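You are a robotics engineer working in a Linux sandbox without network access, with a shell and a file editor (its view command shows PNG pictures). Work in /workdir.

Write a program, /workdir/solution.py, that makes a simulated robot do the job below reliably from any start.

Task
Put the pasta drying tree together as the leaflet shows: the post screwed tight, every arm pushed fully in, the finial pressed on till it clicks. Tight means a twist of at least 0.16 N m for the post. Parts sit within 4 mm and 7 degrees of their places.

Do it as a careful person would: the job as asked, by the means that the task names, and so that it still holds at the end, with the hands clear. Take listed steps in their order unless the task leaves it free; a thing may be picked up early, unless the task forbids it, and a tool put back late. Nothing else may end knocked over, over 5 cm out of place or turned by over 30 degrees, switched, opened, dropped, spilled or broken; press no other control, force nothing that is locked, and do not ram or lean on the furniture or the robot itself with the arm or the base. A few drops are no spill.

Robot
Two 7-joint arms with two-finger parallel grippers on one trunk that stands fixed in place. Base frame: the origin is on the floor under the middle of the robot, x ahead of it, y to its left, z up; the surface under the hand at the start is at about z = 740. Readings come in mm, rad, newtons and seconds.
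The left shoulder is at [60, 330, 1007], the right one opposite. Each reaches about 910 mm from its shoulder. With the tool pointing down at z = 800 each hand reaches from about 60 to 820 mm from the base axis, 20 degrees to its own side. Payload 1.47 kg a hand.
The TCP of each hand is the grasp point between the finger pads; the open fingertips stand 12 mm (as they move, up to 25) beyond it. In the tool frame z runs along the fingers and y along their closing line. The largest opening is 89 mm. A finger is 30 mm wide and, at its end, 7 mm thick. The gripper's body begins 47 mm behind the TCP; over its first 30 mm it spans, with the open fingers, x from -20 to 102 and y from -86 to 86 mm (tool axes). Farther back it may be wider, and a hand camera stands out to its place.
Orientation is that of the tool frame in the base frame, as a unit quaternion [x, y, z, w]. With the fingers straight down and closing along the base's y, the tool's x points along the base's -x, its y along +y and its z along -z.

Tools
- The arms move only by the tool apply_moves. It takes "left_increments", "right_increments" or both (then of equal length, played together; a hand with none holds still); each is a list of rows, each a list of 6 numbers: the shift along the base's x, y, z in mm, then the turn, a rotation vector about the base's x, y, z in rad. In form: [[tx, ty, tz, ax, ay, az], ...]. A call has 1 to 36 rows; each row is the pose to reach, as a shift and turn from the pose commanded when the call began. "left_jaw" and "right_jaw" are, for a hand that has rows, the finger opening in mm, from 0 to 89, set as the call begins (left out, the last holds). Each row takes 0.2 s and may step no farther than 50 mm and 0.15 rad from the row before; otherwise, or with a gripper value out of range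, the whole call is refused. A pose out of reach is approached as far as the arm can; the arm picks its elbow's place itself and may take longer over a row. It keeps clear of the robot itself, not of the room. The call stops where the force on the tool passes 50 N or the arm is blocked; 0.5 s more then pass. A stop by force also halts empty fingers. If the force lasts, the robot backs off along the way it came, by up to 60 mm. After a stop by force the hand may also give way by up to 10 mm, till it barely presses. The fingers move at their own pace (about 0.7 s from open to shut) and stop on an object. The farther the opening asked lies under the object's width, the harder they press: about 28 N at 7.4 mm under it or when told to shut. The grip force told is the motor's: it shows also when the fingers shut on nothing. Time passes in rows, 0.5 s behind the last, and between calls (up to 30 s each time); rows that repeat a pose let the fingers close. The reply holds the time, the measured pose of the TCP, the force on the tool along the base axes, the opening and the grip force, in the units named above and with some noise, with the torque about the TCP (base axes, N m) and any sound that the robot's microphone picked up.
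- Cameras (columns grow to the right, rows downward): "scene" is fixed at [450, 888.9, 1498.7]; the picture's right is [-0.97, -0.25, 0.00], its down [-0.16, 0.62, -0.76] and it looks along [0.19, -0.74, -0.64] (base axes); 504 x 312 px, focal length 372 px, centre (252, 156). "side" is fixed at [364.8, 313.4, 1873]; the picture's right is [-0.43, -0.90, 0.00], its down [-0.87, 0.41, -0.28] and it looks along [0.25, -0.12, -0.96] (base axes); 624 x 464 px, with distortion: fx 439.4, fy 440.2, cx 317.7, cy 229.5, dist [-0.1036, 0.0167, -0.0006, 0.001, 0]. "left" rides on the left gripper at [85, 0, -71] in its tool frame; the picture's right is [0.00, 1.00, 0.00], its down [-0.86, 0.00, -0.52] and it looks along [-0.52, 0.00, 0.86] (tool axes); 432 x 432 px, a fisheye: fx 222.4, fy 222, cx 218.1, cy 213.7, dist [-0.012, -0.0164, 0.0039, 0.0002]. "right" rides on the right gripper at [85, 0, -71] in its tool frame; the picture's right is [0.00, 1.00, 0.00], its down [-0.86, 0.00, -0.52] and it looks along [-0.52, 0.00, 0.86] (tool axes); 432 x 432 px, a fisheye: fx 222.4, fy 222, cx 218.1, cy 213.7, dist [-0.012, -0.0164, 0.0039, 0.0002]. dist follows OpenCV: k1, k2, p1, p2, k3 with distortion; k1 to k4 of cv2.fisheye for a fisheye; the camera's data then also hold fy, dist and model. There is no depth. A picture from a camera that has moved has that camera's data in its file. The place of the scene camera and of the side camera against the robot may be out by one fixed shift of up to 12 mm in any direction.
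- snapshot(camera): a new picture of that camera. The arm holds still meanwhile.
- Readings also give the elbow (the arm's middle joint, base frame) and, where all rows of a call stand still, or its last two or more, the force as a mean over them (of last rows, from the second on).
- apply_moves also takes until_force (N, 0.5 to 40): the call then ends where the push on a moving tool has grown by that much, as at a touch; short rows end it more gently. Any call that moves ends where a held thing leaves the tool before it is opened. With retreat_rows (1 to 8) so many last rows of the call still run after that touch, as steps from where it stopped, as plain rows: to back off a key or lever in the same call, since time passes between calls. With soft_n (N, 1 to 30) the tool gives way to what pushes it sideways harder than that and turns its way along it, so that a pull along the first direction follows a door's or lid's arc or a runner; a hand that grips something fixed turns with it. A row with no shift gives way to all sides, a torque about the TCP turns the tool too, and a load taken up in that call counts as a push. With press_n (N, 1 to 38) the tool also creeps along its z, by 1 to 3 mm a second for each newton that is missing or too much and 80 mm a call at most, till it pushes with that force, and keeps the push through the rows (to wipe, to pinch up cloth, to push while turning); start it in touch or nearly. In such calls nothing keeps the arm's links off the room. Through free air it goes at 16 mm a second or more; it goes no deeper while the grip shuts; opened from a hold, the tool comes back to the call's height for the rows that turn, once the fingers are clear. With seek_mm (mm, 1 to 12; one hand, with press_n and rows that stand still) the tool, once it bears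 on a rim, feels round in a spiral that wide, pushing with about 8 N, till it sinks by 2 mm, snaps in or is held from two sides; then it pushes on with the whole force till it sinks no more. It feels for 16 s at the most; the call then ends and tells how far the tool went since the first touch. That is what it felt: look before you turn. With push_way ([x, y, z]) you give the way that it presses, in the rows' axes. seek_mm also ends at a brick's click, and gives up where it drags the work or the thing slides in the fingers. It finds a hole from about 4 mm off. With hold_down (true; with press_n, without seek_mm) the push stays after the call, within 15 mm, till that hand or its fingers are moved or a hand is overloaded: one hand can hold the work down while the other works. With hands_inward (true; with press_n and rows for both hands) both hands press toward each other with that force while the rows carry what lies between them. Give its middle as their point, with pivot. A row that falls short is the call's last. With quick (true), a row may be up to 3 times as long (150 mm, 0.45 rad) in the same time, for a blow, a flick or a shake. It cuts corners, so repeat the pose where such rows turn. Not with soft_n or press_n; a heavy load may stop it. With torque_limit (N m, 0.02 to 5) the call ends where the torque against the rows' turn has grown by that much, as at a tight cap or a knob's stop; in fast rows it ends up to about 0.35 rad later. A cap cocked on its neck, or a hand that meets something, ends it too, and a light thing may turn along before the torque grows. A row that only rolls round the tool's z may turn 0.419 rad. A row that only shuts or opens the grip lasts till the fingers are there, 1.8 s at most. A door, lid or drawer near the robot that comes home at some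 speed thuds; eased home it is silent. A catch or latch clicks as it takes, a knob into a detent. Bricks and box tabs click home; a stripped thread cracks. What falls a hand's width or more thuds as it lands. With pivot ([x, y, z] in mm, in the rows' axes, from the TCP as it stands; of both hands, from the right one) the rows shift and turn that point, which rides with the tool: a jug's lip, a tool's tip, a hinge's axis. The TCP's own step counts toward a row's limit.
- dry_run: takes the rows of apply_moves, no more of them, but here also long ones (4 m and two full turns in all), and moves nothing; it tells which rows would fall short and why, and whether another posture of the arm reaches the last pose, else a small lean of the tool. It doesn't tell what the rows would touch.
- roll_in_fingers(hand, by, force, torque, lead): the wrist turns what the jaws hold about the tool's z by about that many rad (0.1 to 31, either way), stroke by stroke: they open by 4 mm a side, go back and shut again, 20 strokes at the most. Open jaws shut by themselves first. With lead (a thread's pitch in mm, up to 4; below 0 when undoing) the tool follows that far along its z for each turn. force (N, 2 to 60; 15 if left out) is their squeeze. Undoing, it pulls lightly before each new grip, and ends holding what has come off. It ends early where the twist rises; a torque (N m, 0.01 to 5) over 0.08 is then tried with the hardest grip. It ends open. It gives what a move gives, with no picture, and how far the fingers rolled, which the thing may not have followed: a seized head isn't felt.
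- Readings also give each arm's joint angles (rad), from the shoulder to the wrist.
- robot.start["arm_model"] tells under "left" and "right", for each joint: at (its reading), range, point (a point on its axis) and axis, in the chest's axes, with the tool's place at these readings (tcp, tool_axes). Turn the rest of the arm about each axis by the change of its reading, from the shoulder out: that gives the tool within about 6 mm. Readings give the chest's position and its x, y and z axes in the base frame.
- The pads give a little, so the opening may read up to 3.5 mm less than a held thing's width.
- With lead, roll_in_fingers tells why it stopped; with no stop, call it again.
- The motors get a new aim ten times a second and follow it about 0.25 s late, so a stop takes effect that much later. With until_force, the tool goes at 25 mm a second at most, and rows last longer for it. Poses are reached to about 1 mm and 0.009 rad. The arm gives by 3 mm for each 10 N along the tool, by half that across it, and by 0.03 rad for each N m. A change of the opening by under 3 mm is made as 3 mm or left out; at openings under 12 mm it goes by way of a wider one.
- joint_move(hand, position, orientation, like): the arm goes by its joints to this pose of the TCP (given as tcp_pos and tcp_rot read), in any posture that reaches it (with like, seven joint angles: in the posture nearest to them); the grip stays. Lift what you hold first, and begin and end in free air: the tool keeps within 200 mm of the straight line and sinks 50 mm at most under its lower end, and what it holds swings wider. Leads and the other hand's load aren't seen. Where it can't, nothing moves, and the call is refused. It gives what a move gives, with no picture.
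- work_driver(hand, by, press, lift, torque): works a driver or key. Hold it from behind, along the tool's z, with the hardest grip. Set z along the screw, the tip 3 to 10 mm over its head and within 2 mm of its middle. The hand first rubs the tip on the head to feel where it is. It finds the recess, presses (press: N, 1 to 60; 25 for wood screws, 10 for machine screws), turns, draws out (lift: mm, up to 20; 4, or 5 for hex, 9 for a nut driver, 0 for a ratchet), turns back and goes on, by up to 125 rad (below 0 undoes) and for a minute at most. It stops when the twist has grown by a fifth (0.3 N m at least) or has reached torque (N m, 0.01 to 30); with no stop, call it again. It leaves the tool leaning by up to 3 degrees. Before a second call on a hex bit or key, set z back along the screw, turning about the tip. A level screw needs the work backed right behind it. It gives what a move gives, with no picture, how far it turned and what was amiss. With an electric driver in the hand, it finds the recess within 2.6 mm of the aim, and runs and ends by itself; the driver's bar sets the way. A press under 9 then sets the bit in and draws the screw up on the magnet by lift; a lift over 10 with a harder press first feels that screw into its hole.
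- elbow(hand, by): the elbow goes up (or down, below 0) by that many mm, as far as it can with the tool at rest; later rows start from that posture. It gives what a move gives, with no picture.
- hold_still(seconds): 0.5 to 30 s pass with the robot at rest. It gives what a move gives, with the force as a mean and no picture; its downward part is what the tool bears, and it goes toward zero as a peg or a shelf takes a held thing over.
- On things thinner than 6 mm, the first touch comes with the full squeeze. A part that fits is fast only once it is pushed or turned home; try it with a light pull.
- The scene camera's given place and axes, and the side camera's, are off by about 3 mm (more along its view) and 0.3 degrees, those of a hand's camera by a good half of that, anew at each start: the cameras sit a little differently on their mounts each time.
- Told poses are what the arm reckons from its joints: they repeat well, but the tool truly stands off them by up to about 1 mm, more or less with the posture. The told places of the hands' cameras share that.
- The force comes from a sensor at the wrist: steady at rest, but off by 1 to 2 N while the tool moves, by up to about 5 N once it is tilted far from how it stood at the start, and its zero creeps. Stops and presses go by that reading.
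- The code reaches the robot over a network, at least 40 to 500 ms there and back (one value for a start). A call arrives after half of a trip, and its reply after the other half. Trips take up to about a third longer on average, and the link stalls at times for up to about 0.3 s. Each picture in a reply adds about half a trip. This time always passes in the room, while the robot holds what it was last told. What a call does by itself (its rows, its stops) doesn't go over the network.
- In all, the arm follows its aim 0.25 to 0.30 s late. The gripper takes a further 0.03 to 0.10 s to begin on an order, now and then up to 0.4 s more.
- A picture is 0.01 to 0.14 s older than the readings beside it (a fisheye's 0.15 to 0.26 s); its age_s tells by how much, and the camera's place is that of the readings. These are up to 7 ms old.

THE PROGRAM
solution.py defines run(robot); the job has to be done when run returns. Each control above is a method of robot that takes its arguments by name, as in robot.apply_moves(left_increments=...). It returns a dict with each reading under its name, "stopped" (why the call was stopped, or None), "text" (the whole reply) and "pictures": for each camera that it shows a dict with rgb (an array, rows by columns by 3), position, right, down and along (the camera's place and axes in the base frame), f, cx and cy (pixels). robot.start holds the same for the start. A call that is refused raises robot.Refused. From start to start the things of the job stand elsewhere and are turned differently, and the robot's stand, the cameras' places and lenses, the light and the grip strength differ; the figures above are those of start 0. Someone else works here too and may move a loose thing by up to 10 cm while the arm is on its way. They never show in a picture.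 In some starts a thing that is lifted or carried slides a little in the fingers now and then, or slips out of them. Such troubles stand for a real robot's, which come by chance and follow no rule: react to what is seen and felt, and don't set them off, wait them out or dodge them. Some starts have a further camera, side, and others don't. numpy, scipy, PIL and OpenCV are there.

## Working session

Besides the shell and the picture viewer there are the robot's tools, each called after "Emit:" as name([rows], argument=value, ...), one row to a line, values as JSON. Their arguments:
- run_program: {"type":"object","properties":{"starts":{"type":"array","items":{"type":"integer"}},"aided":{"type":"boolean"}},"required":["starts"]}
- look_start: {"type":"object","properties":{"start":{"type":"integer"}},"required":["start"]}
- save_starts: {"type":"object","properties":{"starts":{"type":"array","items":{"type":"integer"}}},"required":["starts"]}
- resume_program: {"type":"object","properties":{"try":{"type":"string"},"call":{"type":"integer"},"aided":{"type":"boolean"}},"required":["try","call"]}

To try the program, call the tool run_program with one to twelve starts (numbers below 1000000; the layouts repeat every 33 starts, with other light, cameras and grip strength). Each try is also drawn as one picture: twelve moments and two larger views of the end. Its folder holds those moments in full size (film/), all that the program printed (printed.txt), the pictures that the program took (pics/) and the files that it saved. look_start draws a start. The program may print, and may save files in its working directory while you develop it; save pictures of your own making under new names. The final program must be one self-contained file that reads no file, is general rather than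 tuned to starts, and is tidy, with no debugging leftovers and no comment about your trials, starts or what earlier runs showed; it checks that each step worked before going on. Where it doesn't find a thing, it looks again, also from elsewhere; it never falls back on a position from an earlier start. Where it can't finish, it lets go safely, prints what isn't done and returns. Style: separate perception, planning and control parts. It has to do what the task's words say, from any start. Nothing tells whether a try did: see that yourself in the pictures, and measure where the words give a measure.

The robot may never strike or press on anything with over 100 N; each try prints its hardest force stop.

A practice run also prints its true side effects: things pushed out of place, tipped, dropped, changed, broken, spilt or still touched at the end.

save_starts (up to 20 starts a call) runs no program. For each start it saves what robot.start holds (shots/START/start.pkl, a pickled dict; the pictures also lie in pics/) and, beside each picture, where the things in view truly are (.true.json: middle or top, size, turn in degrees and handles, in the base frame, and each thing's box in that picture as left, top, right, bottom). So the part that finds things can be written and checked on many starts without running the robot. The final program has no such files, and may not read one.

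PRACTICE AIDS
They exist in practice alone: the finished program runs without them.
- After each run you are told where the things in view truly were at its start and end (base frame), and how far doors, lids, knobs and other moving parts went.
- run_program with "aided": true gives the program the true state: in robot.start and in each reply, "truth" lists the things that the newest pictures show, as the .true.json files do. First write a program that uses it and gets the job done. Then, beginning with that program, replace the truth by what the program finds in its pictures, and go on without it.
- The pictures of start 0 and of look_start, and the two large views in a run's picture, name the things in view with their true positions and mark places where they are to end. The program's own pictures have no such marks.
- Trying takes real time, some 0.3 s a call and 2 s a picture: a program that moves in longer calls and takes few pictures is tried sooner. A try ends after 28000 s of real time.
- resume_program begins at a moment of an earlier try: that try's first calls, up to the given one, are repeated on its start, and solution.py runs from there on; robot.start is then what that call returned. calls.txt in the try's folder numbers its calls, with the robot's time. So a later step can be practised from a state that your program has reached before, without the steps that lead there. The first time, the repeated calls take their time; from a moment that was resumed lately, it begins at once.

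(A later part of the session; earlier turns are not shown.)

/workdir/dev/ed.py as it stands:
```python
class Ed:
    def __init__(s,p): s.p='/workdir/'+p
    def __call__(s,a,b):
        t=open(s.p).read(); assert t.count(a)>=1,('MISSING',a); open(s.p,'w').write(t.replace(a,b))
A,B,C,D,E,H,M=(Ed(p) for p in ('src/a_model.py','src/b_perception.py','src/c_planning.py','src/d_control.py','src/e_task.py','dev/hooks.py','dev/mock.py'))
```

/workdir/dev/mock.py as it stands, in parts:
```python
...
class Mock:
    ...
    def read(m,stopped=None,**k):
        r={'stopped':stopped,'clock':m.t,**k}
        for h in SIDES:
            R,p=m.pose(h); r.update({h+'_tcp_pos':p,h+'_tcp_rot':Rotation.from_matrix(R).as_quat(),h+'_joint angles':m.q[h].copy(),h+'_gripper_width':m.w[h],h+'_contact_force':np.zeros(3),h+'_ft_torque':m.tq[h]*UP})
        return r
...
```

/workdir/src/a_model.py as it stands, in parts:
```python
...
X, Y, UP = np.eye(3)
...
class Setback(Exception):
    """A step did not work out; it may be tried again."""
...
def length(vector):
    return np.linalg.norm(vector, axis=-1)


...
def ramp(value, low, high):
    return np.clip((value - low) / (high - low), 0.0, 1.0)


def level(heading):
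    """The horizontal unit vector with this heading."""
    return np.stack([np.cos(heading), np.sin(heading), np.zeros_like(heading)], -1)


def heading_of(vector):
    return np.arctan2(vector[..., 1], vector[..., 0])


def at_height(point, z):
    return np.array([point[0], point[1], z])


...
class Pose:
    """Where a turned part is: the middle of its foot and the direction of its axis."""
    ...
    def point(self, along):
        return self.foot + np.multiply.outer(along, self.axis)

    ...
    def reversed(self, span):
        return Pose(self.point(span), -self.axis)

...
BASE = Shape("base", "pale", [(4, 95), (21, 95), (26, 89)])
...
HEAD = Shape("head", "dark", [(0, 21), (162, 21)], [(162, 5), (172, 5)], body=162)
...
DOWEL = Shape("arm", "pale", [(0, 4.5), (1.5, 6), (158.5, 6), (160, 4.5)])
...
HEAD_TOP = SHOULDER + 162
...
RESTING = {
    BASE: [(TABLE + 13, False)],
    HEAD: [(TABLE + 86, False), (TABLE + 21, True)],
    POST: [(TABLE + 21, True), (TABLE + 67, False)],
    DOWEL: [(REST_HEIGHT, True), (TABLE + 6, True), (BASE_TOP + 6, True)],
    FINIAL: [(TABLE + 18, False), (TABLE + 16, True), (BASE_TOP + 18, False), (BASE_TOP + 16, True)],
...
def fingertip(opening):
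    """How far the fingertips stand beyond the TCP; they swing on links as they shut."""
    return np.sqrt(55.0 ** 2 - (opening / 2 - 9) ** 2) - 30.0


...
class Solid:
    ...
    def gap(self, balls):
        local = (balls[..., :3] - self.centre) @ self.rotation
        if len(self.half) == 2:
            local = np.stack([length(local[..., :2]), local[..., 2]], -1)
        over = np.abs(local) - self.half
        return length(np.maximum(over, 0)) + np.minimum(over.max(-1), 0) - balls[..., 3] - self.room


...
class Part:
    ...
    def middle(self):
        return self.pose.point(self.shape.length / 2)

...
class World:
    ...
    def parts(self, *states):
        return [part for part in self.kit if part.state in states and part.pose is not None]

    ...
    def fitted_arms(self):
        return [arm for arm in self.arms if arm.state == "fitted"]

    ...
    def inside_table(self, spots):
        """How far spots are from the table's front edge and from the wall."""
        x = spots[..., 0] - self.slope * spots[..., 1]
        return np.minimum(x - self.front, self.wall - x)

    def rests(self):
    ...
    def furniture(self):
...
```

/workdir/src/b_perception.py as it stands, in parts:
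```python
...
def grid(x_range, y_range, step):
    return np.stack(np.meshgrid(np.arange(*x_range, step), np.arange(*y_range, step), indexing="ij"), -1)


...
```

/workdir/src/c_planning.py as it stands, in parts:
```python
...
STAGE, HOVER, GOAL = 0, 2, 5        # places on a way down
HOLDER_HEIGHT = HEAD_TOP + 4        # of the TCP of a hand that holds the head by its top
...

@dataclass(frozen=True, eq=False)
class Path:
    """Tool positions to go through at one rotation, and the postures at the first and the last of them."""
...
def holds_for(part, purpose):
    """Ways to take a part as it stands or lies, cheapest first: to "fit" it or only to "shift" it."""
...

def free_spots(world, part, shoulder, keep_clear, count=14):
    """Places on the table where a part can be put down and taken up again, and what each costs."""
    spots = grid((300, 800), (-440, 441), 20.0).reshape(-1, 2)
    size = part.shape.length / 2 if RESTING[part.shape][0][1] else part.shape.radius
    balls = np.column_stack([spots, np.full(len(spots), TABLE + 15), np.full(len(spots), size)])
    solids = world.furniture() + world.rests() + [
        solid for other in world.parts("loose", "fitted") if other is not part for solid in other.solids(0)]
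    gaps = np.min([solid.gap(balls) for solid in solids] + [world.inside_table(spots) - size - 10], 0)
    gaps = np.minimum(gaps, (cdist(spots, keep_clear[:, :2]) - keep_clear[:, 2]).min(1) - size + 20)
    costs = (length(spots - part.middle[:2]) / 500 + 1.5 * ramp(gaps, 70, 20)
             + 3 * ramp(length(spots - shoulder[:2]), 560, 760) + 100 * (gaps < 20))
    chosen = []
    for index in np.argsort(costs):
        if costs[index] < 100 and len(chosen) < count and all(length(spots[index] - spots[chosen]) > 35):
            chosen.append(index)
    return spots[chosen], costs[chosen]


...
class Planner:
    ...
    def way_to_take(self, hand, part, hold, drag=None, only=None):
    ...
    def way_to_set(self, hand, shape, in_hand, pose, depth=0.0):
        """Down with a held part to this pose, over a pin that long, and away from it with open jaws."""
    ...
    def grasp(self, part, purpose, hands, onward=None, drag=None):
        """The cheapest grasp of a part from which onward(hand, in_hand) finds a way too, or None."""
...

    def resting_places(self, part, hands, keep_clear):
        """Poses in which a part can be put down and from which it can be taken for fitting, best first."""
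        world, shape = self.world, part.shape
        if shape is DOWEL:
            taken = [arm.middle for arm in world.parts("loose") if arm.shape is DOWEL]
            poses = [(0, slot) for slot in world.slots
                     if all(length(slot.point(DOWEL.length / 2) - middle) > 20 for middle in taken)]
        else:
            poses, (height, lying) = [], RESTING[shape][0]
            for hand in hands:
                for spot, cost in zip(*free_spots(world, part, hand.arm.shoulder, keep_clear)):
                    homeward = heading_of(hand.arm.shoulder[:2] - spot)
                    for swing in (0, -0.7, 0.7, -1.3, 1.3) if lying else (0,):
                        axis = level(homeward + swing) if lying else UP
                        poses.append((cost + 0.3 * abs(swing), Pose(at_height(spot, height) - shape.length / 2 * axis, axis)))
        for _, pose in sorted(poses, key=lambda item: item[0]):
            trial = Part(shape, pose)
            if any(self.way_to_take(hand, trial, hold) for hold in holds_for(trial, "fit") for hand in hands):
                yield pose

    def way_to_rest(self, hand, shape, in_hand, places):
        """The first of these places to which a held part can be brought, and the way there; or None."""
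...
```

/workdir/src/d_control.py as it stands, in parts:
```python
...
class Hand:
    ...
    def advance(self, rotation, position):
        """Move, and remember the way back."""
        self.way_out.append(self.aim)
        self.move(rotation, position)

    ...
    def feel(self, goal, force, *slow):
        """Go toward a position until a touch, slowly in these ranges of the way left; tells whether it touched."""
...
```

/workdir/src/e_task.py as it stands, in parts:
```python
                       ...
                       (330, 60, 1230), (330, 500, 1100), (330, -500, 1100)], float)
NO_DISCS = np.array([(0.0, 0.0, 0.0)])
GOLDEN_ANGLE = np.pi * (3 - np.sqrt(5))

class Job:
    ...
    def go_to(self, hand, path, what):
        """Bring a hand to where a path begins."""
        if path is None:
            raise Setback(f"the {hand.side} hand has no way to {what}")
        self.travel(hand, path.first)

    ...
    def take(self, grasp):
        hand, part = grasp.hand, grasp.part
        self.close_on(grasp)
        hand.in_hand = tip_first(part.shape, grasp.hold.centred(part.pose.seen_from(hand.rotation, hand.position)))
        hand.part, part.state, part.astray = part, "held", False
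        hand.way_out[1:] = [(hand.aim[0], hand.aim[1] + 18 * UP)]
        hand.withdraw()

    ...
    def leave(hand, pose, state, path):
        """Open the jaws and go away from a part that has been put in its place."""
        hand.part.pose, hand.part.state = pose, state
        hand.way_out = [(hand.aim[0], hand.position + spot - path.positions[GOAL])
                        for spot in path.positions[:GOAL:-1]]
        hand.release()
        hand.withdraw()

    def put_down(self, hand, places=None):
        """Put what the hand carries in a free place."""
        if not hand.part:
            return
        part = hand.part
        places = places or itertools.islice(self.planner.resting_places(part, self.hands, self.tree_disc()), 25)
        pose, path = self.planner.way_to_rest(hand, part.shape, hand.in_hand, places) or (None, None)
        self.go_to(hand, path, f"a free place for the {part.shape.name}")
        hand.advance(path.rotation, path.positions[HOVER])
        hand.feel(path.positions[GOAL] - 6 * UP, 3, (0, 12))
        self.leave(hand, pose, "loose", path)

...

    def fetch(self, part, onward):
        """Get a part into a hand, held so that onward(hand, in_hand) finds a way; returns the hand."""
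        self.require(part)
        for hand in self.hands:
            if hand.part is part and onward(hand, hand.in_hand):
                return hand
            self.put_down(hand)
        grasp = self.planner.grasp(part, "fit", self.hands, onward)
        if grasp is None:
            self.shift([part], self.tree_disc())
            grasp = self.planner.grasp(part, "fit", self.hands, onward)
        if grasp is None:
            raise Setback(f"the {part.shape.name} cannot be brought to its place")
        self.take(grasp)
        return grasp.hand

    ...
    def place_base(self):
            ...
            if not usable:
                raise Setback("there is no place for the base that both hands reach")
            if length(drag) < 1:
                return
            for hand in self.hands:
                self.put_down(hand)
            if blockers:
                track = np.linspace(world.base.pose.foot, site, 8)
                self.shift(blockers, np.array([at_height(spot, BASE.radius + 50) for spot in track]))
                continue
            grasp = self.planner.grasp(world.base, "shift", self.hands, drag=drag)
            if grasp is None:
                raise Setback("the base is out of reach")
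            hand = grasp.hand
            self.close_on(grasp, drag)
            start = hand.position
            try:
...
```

```bash
cd /workdir/dev && export OMP_NUM_THREADS=1 && python3 - <<'EOF'
from ed import *
t=open(C.p).read()
a=t.index('def free_spots('); b=t.index('@dataclass(frozen=True, eq=False)\nclass Grasp')
t=t[:a]+'''def free_slots(world):
    """Poses of an arm on the rests that are not taken."""
    taken = [arm.middle for arm in world.parts("loose") if arm.shape is DOWEL]
    return [pose for slot in world.slots if all(length(slot.point(DOWEL.length / 2) - middle) > 20 for middle in taken)
            for pose in (slot, slot.reversed(DOWEL.length))]


def free_places(world, part, shoulder, keep_clear, count=70):
    """Poses on the table in which a part is clear of everything and of some discs (x, y, radius), best first."""
    shape, (height, lying) = part.shape, RESTING[part.shape][0]
    spots = grid((300, 800), (-440, 441), 20.0).reshape(-1, 2)
    swings = np.array([0, -0.7, 0.7, -1.3, 1.3, -1.8, 1.8] if lying else [0.0])
    spots, swings = np.repeat(spots, len(swings), 0), np.tile(swings, len(spots))
    axes = level(heading_of(shoulder[:2] - spots) + swings) if lying else np.tile(UP, (len(spots), 1))
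    feet = np.column_stack([spots, np.full(len(spots), height)]) - shape.length / 2 * axes
    points = feet[:, None] + np.linspace(0.1, 0.9, 5)[:, None] * shape.length * axes[:, None]
    balls = np.dstack([points, np.full(points.shape[:2], shape.radius)])
    solids = world.furniture() + world.rests() + [
        solid for other in world.parts("loose", "fitted") if other is not part for solid in other.solids(0)]
    gaps = [solid.gap(balls) for solid in solids] + [world.inside_table(points) - shape.radius - 10]
    gaps += [length(points[..., :2] - disc[:2]) - disc[2] - shape.radius + 20 for disc in keep_clear]
    gaps = np.min(gaps, (0, 2))
    costs = (length(spots - part.middle[:2]) / 500 + 1.5 * ramp(gaps, 70, 20) + 0.3 * np.abs(swings)
             + 3 * ramp(length(spots - shoulder[:2]), 560, 760))
    marks, chosen = np.column_stack([spots, 100 * swings]), []
    for index in np.argsort(costs):
        if gaps[index] > 20 and len(chosen) < count and all(length(marks[index] - marks[chosen]) > 45):
            chosen.append(index)
    return [Pose(feet[index], axes[index]) for index in chosen]


'''+t[b:]
a=t.index('    def resting_places(')
t=t[:a]+'''    def way_to_rest(self, hand, part, in_hand, keep_clear):
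        """The way with a held part to a free place from which it can be taken for fitting, and that place."""
        world, shape = self.world, part.shape
        for pose in free_slots(world) if shape is DOWEL else free_places(world, part, hand.arm.shoulder, keep_clear):
            path, trial = self.way_to_set(hand, shape, in_hand, pose), Part(shape, pose)
            if path and any(self.way_to_take(taker, trial, hold)
                            for hold in holds_for(trial, "fit") for taker in (hand, hand.other)):
                return path, pose
        return None, None


'''
open(C.p,'w').write(t)
t=open(E.p).read()
a=t.index('    def put_down('); b=t.index('    def fetch(self')
t=t[:a]+'''    def put_down(self, hand, keep_clear=None):
        """Put what the hand carries in a free place."""
        if hand.part:
            path, pose = self.planner.way_to_rest(hand, hand.part, hand.in_hand, keep_clear or self.tree_disc())
            self.go_to(hand, path, f"a free place for the {hand.part.shape.name}")
            hand.advance(path.rotation, path.positions[HOVER])
            hand.feel(path.positions[GOAL] - 6 * UP, 3, (0, 12))
            self.leave(hand, pose, "loose", path)

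    def tree_disc(self):
        base = self.world.base.pose
        return [] if base is None else [at_height(base.foot, BASE.radius + 70)]

    def shift(self, parts, keep_clear):
        """Move one of these loose parts out of these discs (x, y, radius), to where it can be taken for fitting."""
        planner, hands = self.planner, [hand for hand in self.hands if not hand.part]
        for part in parts:
            if grasp := planner.grasp(part, "shift", hands,
                                      lambda hand, in_hand: planner.way_to_rest(hand, part, in_hand, keep_clear)[0]):
                self.take(grasp)
                return self.put_down(grasp.hand, keep_clear)
        raise Setback(f"the {parts[0].shape.name} is out of reach")

'''+t[b:]
open(E.p,'w').write(t)
E('NO_DISCS = np.array([(0.0, 0.0, 0.0)])\n','')
E('self.shift(blockers, np.array([at_height(spot, BASE.radius + 50) for spot in track]))','self.shift(blockers, [at_height(spot, BASE.radius + 50) for spot in track])')
EOF
(python3 mock.py 16 1 21 & python3 mock.py 29 11 19 creep=2,; wait) | cut -c1-400
```

```text
16 OK sim 565s calls 335 pics 58 cpu 38s grips 12 {} []
29 OK sim 636s calls 367 pics 60 cpu 39s grips 12 {'rim finial': (333, np.float64(0.7)), 'left hits arm': (356, -5), 'pushed 2': (362, np.float64(0.6))} []
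1 OK sim 597s calls 332 pics 56 cpu 34s grips 11 {} []
11 OK sim 610s calls 357 pics 59 cpu 34s grips 12 {'left hits arm': (347, -6), 'pushed 2': (352, np.float64(0.7))} []
19 OK sim 588s calls 345 pics 58 cpu 35s grips 11 {'right hits arm': (336, -7), 'pushed 2': (340, np.float64(0.6))} []
21 OK sim 637s calls 368 pics 60 cpu 43s grips 12 {} []
```

```bash
cd /workdir/dev && export OMP_NUM_THREADS=1 && python3 - <<'EOF'
from ed import *
C('''HOLDER_HEIGHT = HEAD_TOP + 4        # of the TCP of a hand that holds the head by its top
''','')
C('''def plan_site(world, shoulders):''','''def holder_height(world):
    """The height of the TCP of a hand that holds the head by its top and can turn over the fitted arms."""
    tops = [arm.pose.foot[2] + DOWEL.radius + 2 + fingertip(2 * HEAD.radius) for arm in world.fitted_arms()]
    return max([HEAD_TOP + 4] + tops)


def plan_site(world, shoulders):''')
C('hand.other, HOLDER_HEIGHT,','hand.other, holder_height(self.world),')
E('HOLDER_HEIGHT','holder_height(world)')
EOF
(python3 mock.py 29 11 creep=2,  & python3 mock.py 19 3 creep=1,8; wait) | cut -c1-400; (python3 mock.py 0 1 2 move=base; python3 mock.py 3 4 move=post; python3 mock.py 5 move=head ) > /tmp/m0.txt & (python3 mock.py 6 move=fin;  python3 mock.py 7 drop=1; python3 mock.py 8 drop=2; python3 mock.py 9 drop=4; python3 mock.py 10 drop=9;  python3 mock.py 12 drop=11) > /tmp/m1.txt; wait; cat /tmp/m0.txt /tmp/m1.txt | cut -c1-400
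```

```text
19 FAIL sim 582s calls 342 pics 58 cpu 33s grips 11 {'pushed 8': (337, np.float64(0.7))} []
29 OK sim 635s calls 367 pics 60 cpu 37s grips 12 {'rim finial': (333, np.float64(0.7)), 'pushed 2': (362, np.float64(0.7))} []
11 OK sim 610s calls 357 pics 59 cpu 33s grips 12 {'pushed 2': (352, np.float64(0.8))} []
3 OK sim 643s calls 381 pics 65 cpu 42s grips 12 {'pushed 1': (366, np.float64(0.6)), 'pushed 8': (376, np.float64(0.7))} []
0 OK sim 609s calls 350 pics 62 cpu 40s grips 12 {} ['Setback: the base is not where it was.']
1 OK sim 607s calls 336 pics 60 cpu 35s grips 11 {} ['Setback: the base is not where it was.']
2 OK sim 596s calls 332 pics 59 cpu 35s grips 11 {'rim finial': (316, np.float64(0.8))} ['Setback: the base is not where it was.']
3 OK sim 599s calls 358 pics 64 cpu 48s grips 12 {} ['Setback: the post is not where it was.']
4 OK sim 519s calls 311 pics 52 cpu 41s grips 11 {} []
5 OK sim 547s calls 326 pics 55 cpu 35s grips 11 {} []
6 OK sim 621s calls 362 pics 58 cpu 55s grips 12 {} []
7 OK sim 584s calls 339 pics 61 cpu 42s grips 12 {'held post hits post': (19, None)} ['Setback: the post slipped out of the fingers.']
8 OK sim 602s calls 348 pics 63 cpu 38s grips 13 {'held post hits post': (33, None), 'rim finial': (334, np.float64(0.8))} ['Setback: the post slipped out of the fingers.']
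9 OK sim 576s calls 339 pics 59 cpu 69s grips 12 {'held arm hits arm': (119, None)} ['Setback: the arm slipped out of the fingers.']
10 OK sim 573s calls 339 pics 61 cpu 35s grips 12 {'held arm hits arm': (253, None)} ['Setback: the arm slipped out of the fingers.']
12 OK sim 659s calls 385 pics 73 cpu 54s grips 12 {'held finial hits finial': (302, None)} ['Setback: the finial slipped out of the fingers.', 'Setback: the finial is not where it was.']
```

```bash
cd /workdir && ls && cat build.sh && wc -l src/*.py && cat dev/hooks.py
```

```text
__pycache__
build.sh
dev
exp
mk.sh
mont.py
pics
runs
shots
solution.py
src
src_v1
start0
summ.py
t1.py
t2.py
t3.py
v
#!/bin/sh
# ./build.sh -> clean solution.py ; ./build.sh dev -> with logging hooks
cd /workdir; cat src/[a-e]_*.py > solution.py
[ "$1" = dev ] && printf '\n\nexec(compile(open("/workdir/dev/hooks.py").read(), "hooks.py", "exec"))\n' >> solution.py
python3 -m py_compile solution.py && wc -l solution.py
   327 src/a_model.py
   654 src/b_perception.py
   536 src/c_planning.py
   159 src/d_control.py
   671 src/e_task.py
  2347 total
# dev hooks: log, record, replay.  /workdir/dev/resume.json = {"try":..., "call":...} replays that try's replies first
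import pickle as _pk, json as _js, os as _os, time as _tm, traceback as _tb, functools as _ft
np.set_printoptions(precision=1, suppress=True, linewidth=220)
_T={}; _N=[0]; _clock=[0]
import builtins as _bi
_LOG=[None]
def _L(*a):
    if _LOG[0] is None: _LOG[0]=open(_T.get('logfile','log.txt'),'w')
    _bi.print(f'[{_N[0]} {_clock[0]:.0f}]',*a,flush=True,file=_LOG[0])
def print(*a,**k):
    _L('>>>',*a)
    if not str(a[0]).startswith('Arm '): _bi.print(*a,**k)
class _Rec:
    def __init__(s,robot,replay=None,upto=None):
        s.r=robot; s.old=[]; s.f=open('rec.pkl','wb') if robot else None
        s.Refused=robot.Refused if robot else type('Refused',(Exception,),{})
        if replay:
            with open(f'/workdir/runs/{replay}/rec.pkl','rb') as f:
                try:
                    while True: s.old.append(_pk.load(f))
                except EOFError: pass
            s.start=s.old.pop(0)
            if upto is not None: s.old=[o for o in s.old if o[3]<=upto]
        else: s.start=robot.start
        if s.f: _pk.dump(s.start,s.f)
        s.note(s.start)
    def note(s,r):
        _clock[0]=r.get('clock',_clock[0])
        if r.get('truth'): _T['all']=r['truth']
    def __getattr__(s,name):
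        def call(**k):
            if s.old:
                n0,k0,r,_N[0]=s.old.pop(0)
                if n0!=name: raise SystemExit(f'replay diverged at {_N[0]}: {n0} vs {name}')
            elif s.r is None: raise SystemExit('replay ended')
            else:
                try: r=getattr(s.r,name)(**k); _N[0]+=1
                except s.Refused as e: r=str(e)
            if s.f: _pk.dump((name,k,r,_N[0]),s.f); s.f.flush()
            if isinstance(r,str): _L('REFUSED',name,r,{a:np.array(b) for a,b in k.items() if 'incr' not in a}); raise s.Refused(r)
            s.note(r)
            h=k.get('hand') or k.get('camera') or ('left' if 'left_increments' in k else 'right')
            if name=='snapshot': _L('  snap',h); _T['pic']=r['pictures'][h]
            else: _L(' ',h[0].upper(),'J' if name=='joint_move' else len(k[h+'_increments']),np.array(r[h+'_tcp_pos']),'F',np.array(r[h+'_contact_force']),'Tz',r[h+'_ft_torque'][2],'w',r[h+'_gripper_width'],*[f'{a[:6]}={b}' for a,b in k.items() if a in('until_force','press_n','seek_mm','torque_limit')],'STOP '+r['stopped'][:70] if r['stopped'] else '','HEARD '+str(r['heard']) if r.get('heard') else '',
                *(['Jerr',np.abs(np.array(r[h+'_joint angles'])-k['like']).max().round(2)] if name=='joint_move' else []))
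            return r
        return call
_NAME={'base':'round tree base','post':'post','head':'drilled head','finial':'ball finial','arm':'dowel arm'}
def _err(shape,pose):
    c=pose.point(19 if shape is BASE else shape.length/2); C=[np.array(t['centre']) for t in _T.get('all',[]) if t['name']==_NAME[shape.name]]
    return '' if not C else 'ERR '+str(min((c-x for x in C),key=length))
def _wrap(owner,name,after):
    f=owner[name] if isinstance(owner,dict) else getattr(owner,name)
    def g(*a,**k):
        r=f(*a,**k); after(r,*a,**k); return r
    owner.__setitem__(name,g) if isinstance(owner,dict) else setattr(owner,name,staticmethod(g) if isinstance(owner.__dict__[name],staticmethod) else g)
_quiet=[0]
def _fp(r,views,shape,pose,ways,pivot=None,span=None):
    if _T.get('show'): _T['show'](_N[0],views,shape,pose,r)
    if not _quiet[0]: _L('    fit',shape.name,'share %.2f'%r[1],'moved',r[0].foot-pose.foot,'turn %.1f'%np.degrees(length(r[0].axis-pose.axis)),'at',r[0].foot,_err(shape,r[0]))
_wrap(globals(),'fit_part',_fp)
_find=find_parts
def find_parts(views,shape,spots,height,lying,count=1):
    _quiet[0]+=1; r=_find(views,shape,spots,height,lying,count); _quiet[0]-=1
    _L('    find',shape.name,round(height),*[f'| {s:.2f} {p.point(shape.length/2)[:2]} {_err(shape,p)}' for s,p in r]); return r
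_wrap(globals(),'fit_hole',lambda r,v,p,k,h:_L('    hole',k,'turn %.1f rise %.1f share %.2f'%(np.degrees(r[0]-h),r[1],r[2])))
_wrap(globals(),'find_hole_pattern',lambda r,*a:_L('    pattern %.0f margin %.2f'%(np.degrees(r[0]),r[1]),[t['yaw']+180 for t in _T.get('all',[]) if 'head' in t['name']]))
_wrap(globals(),'find_mount_error',lambda r,*a:_L('    mount',r[0],'%.2f'%r[1]))
_wrap(globals(),'find_table_edges',lambda r,*a:_L('    edges',np.array(r)))
_wrap(globals(),'find_leaflet',lambda r,*a:_L('    leaflet',r))
_wrap(globals(),'find_arm_pattern',lambda r,v,w:_L('    armpattern %.0f was %.0f'%(np.degrees(r[0]),np.degrees(w.hole_heading)%360),r[1]))
_wrap(globals(),'plan_site',lambda r,w,s:_L('site',w.base.pose.foot,'->',r[0],[p.shape.name for p in r[1]],r[2]))
_wrap(Eyes,'protrusion',lambda r,s,v,a:_L('    protrusion',a.hole,r and round(r,1)))
_wrap(Eyes,'triangulate',lambda r,s,v,p:_L('    triangulated',p.shape.name,p.middle,p.pose.axis*100,_err(p.shape,p.pose)))
_wrap(Job,'touch_top',lambda r,*a:_L('    proud',r))
_wrap(Job,'push_in',lambda r,h,*a:_L('    short %.1f'%r,h.part.shape.name))
def _before(owner,name,say):
    f=getattr(owner,name)
    def g(*a,**k): _L(*say(*a,**k)); return f(*a,**k)
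    setattr(owner,name,g)
_before(Job,'close_on',lambda s,g,drag=None:('GRASP',g.hand.side,g.part.shape.name,g.part.middle,'tilt',g.hold.tilt,'drop',g.hold.drop,'sense',g.hold.sense,'cost %.1f'%g.cost))
for _n in('take_stock','stand_post','screw_post','fit_head','fit_arm','push_arm','fit_finial','press_finial','look_over','inspect','finish','tighten','shift'): _before(Job,_n,lambda s,*a,_n=_n,**k:('==',_n))
_run=run
def run(robot):
    cfg=_js.load(open('/workdir/dev/resume.json')) if 'arm_model' not in robot.start else {}
    _run(_Rec(robot,cfg.get('try'),cfg.get('call')))
```

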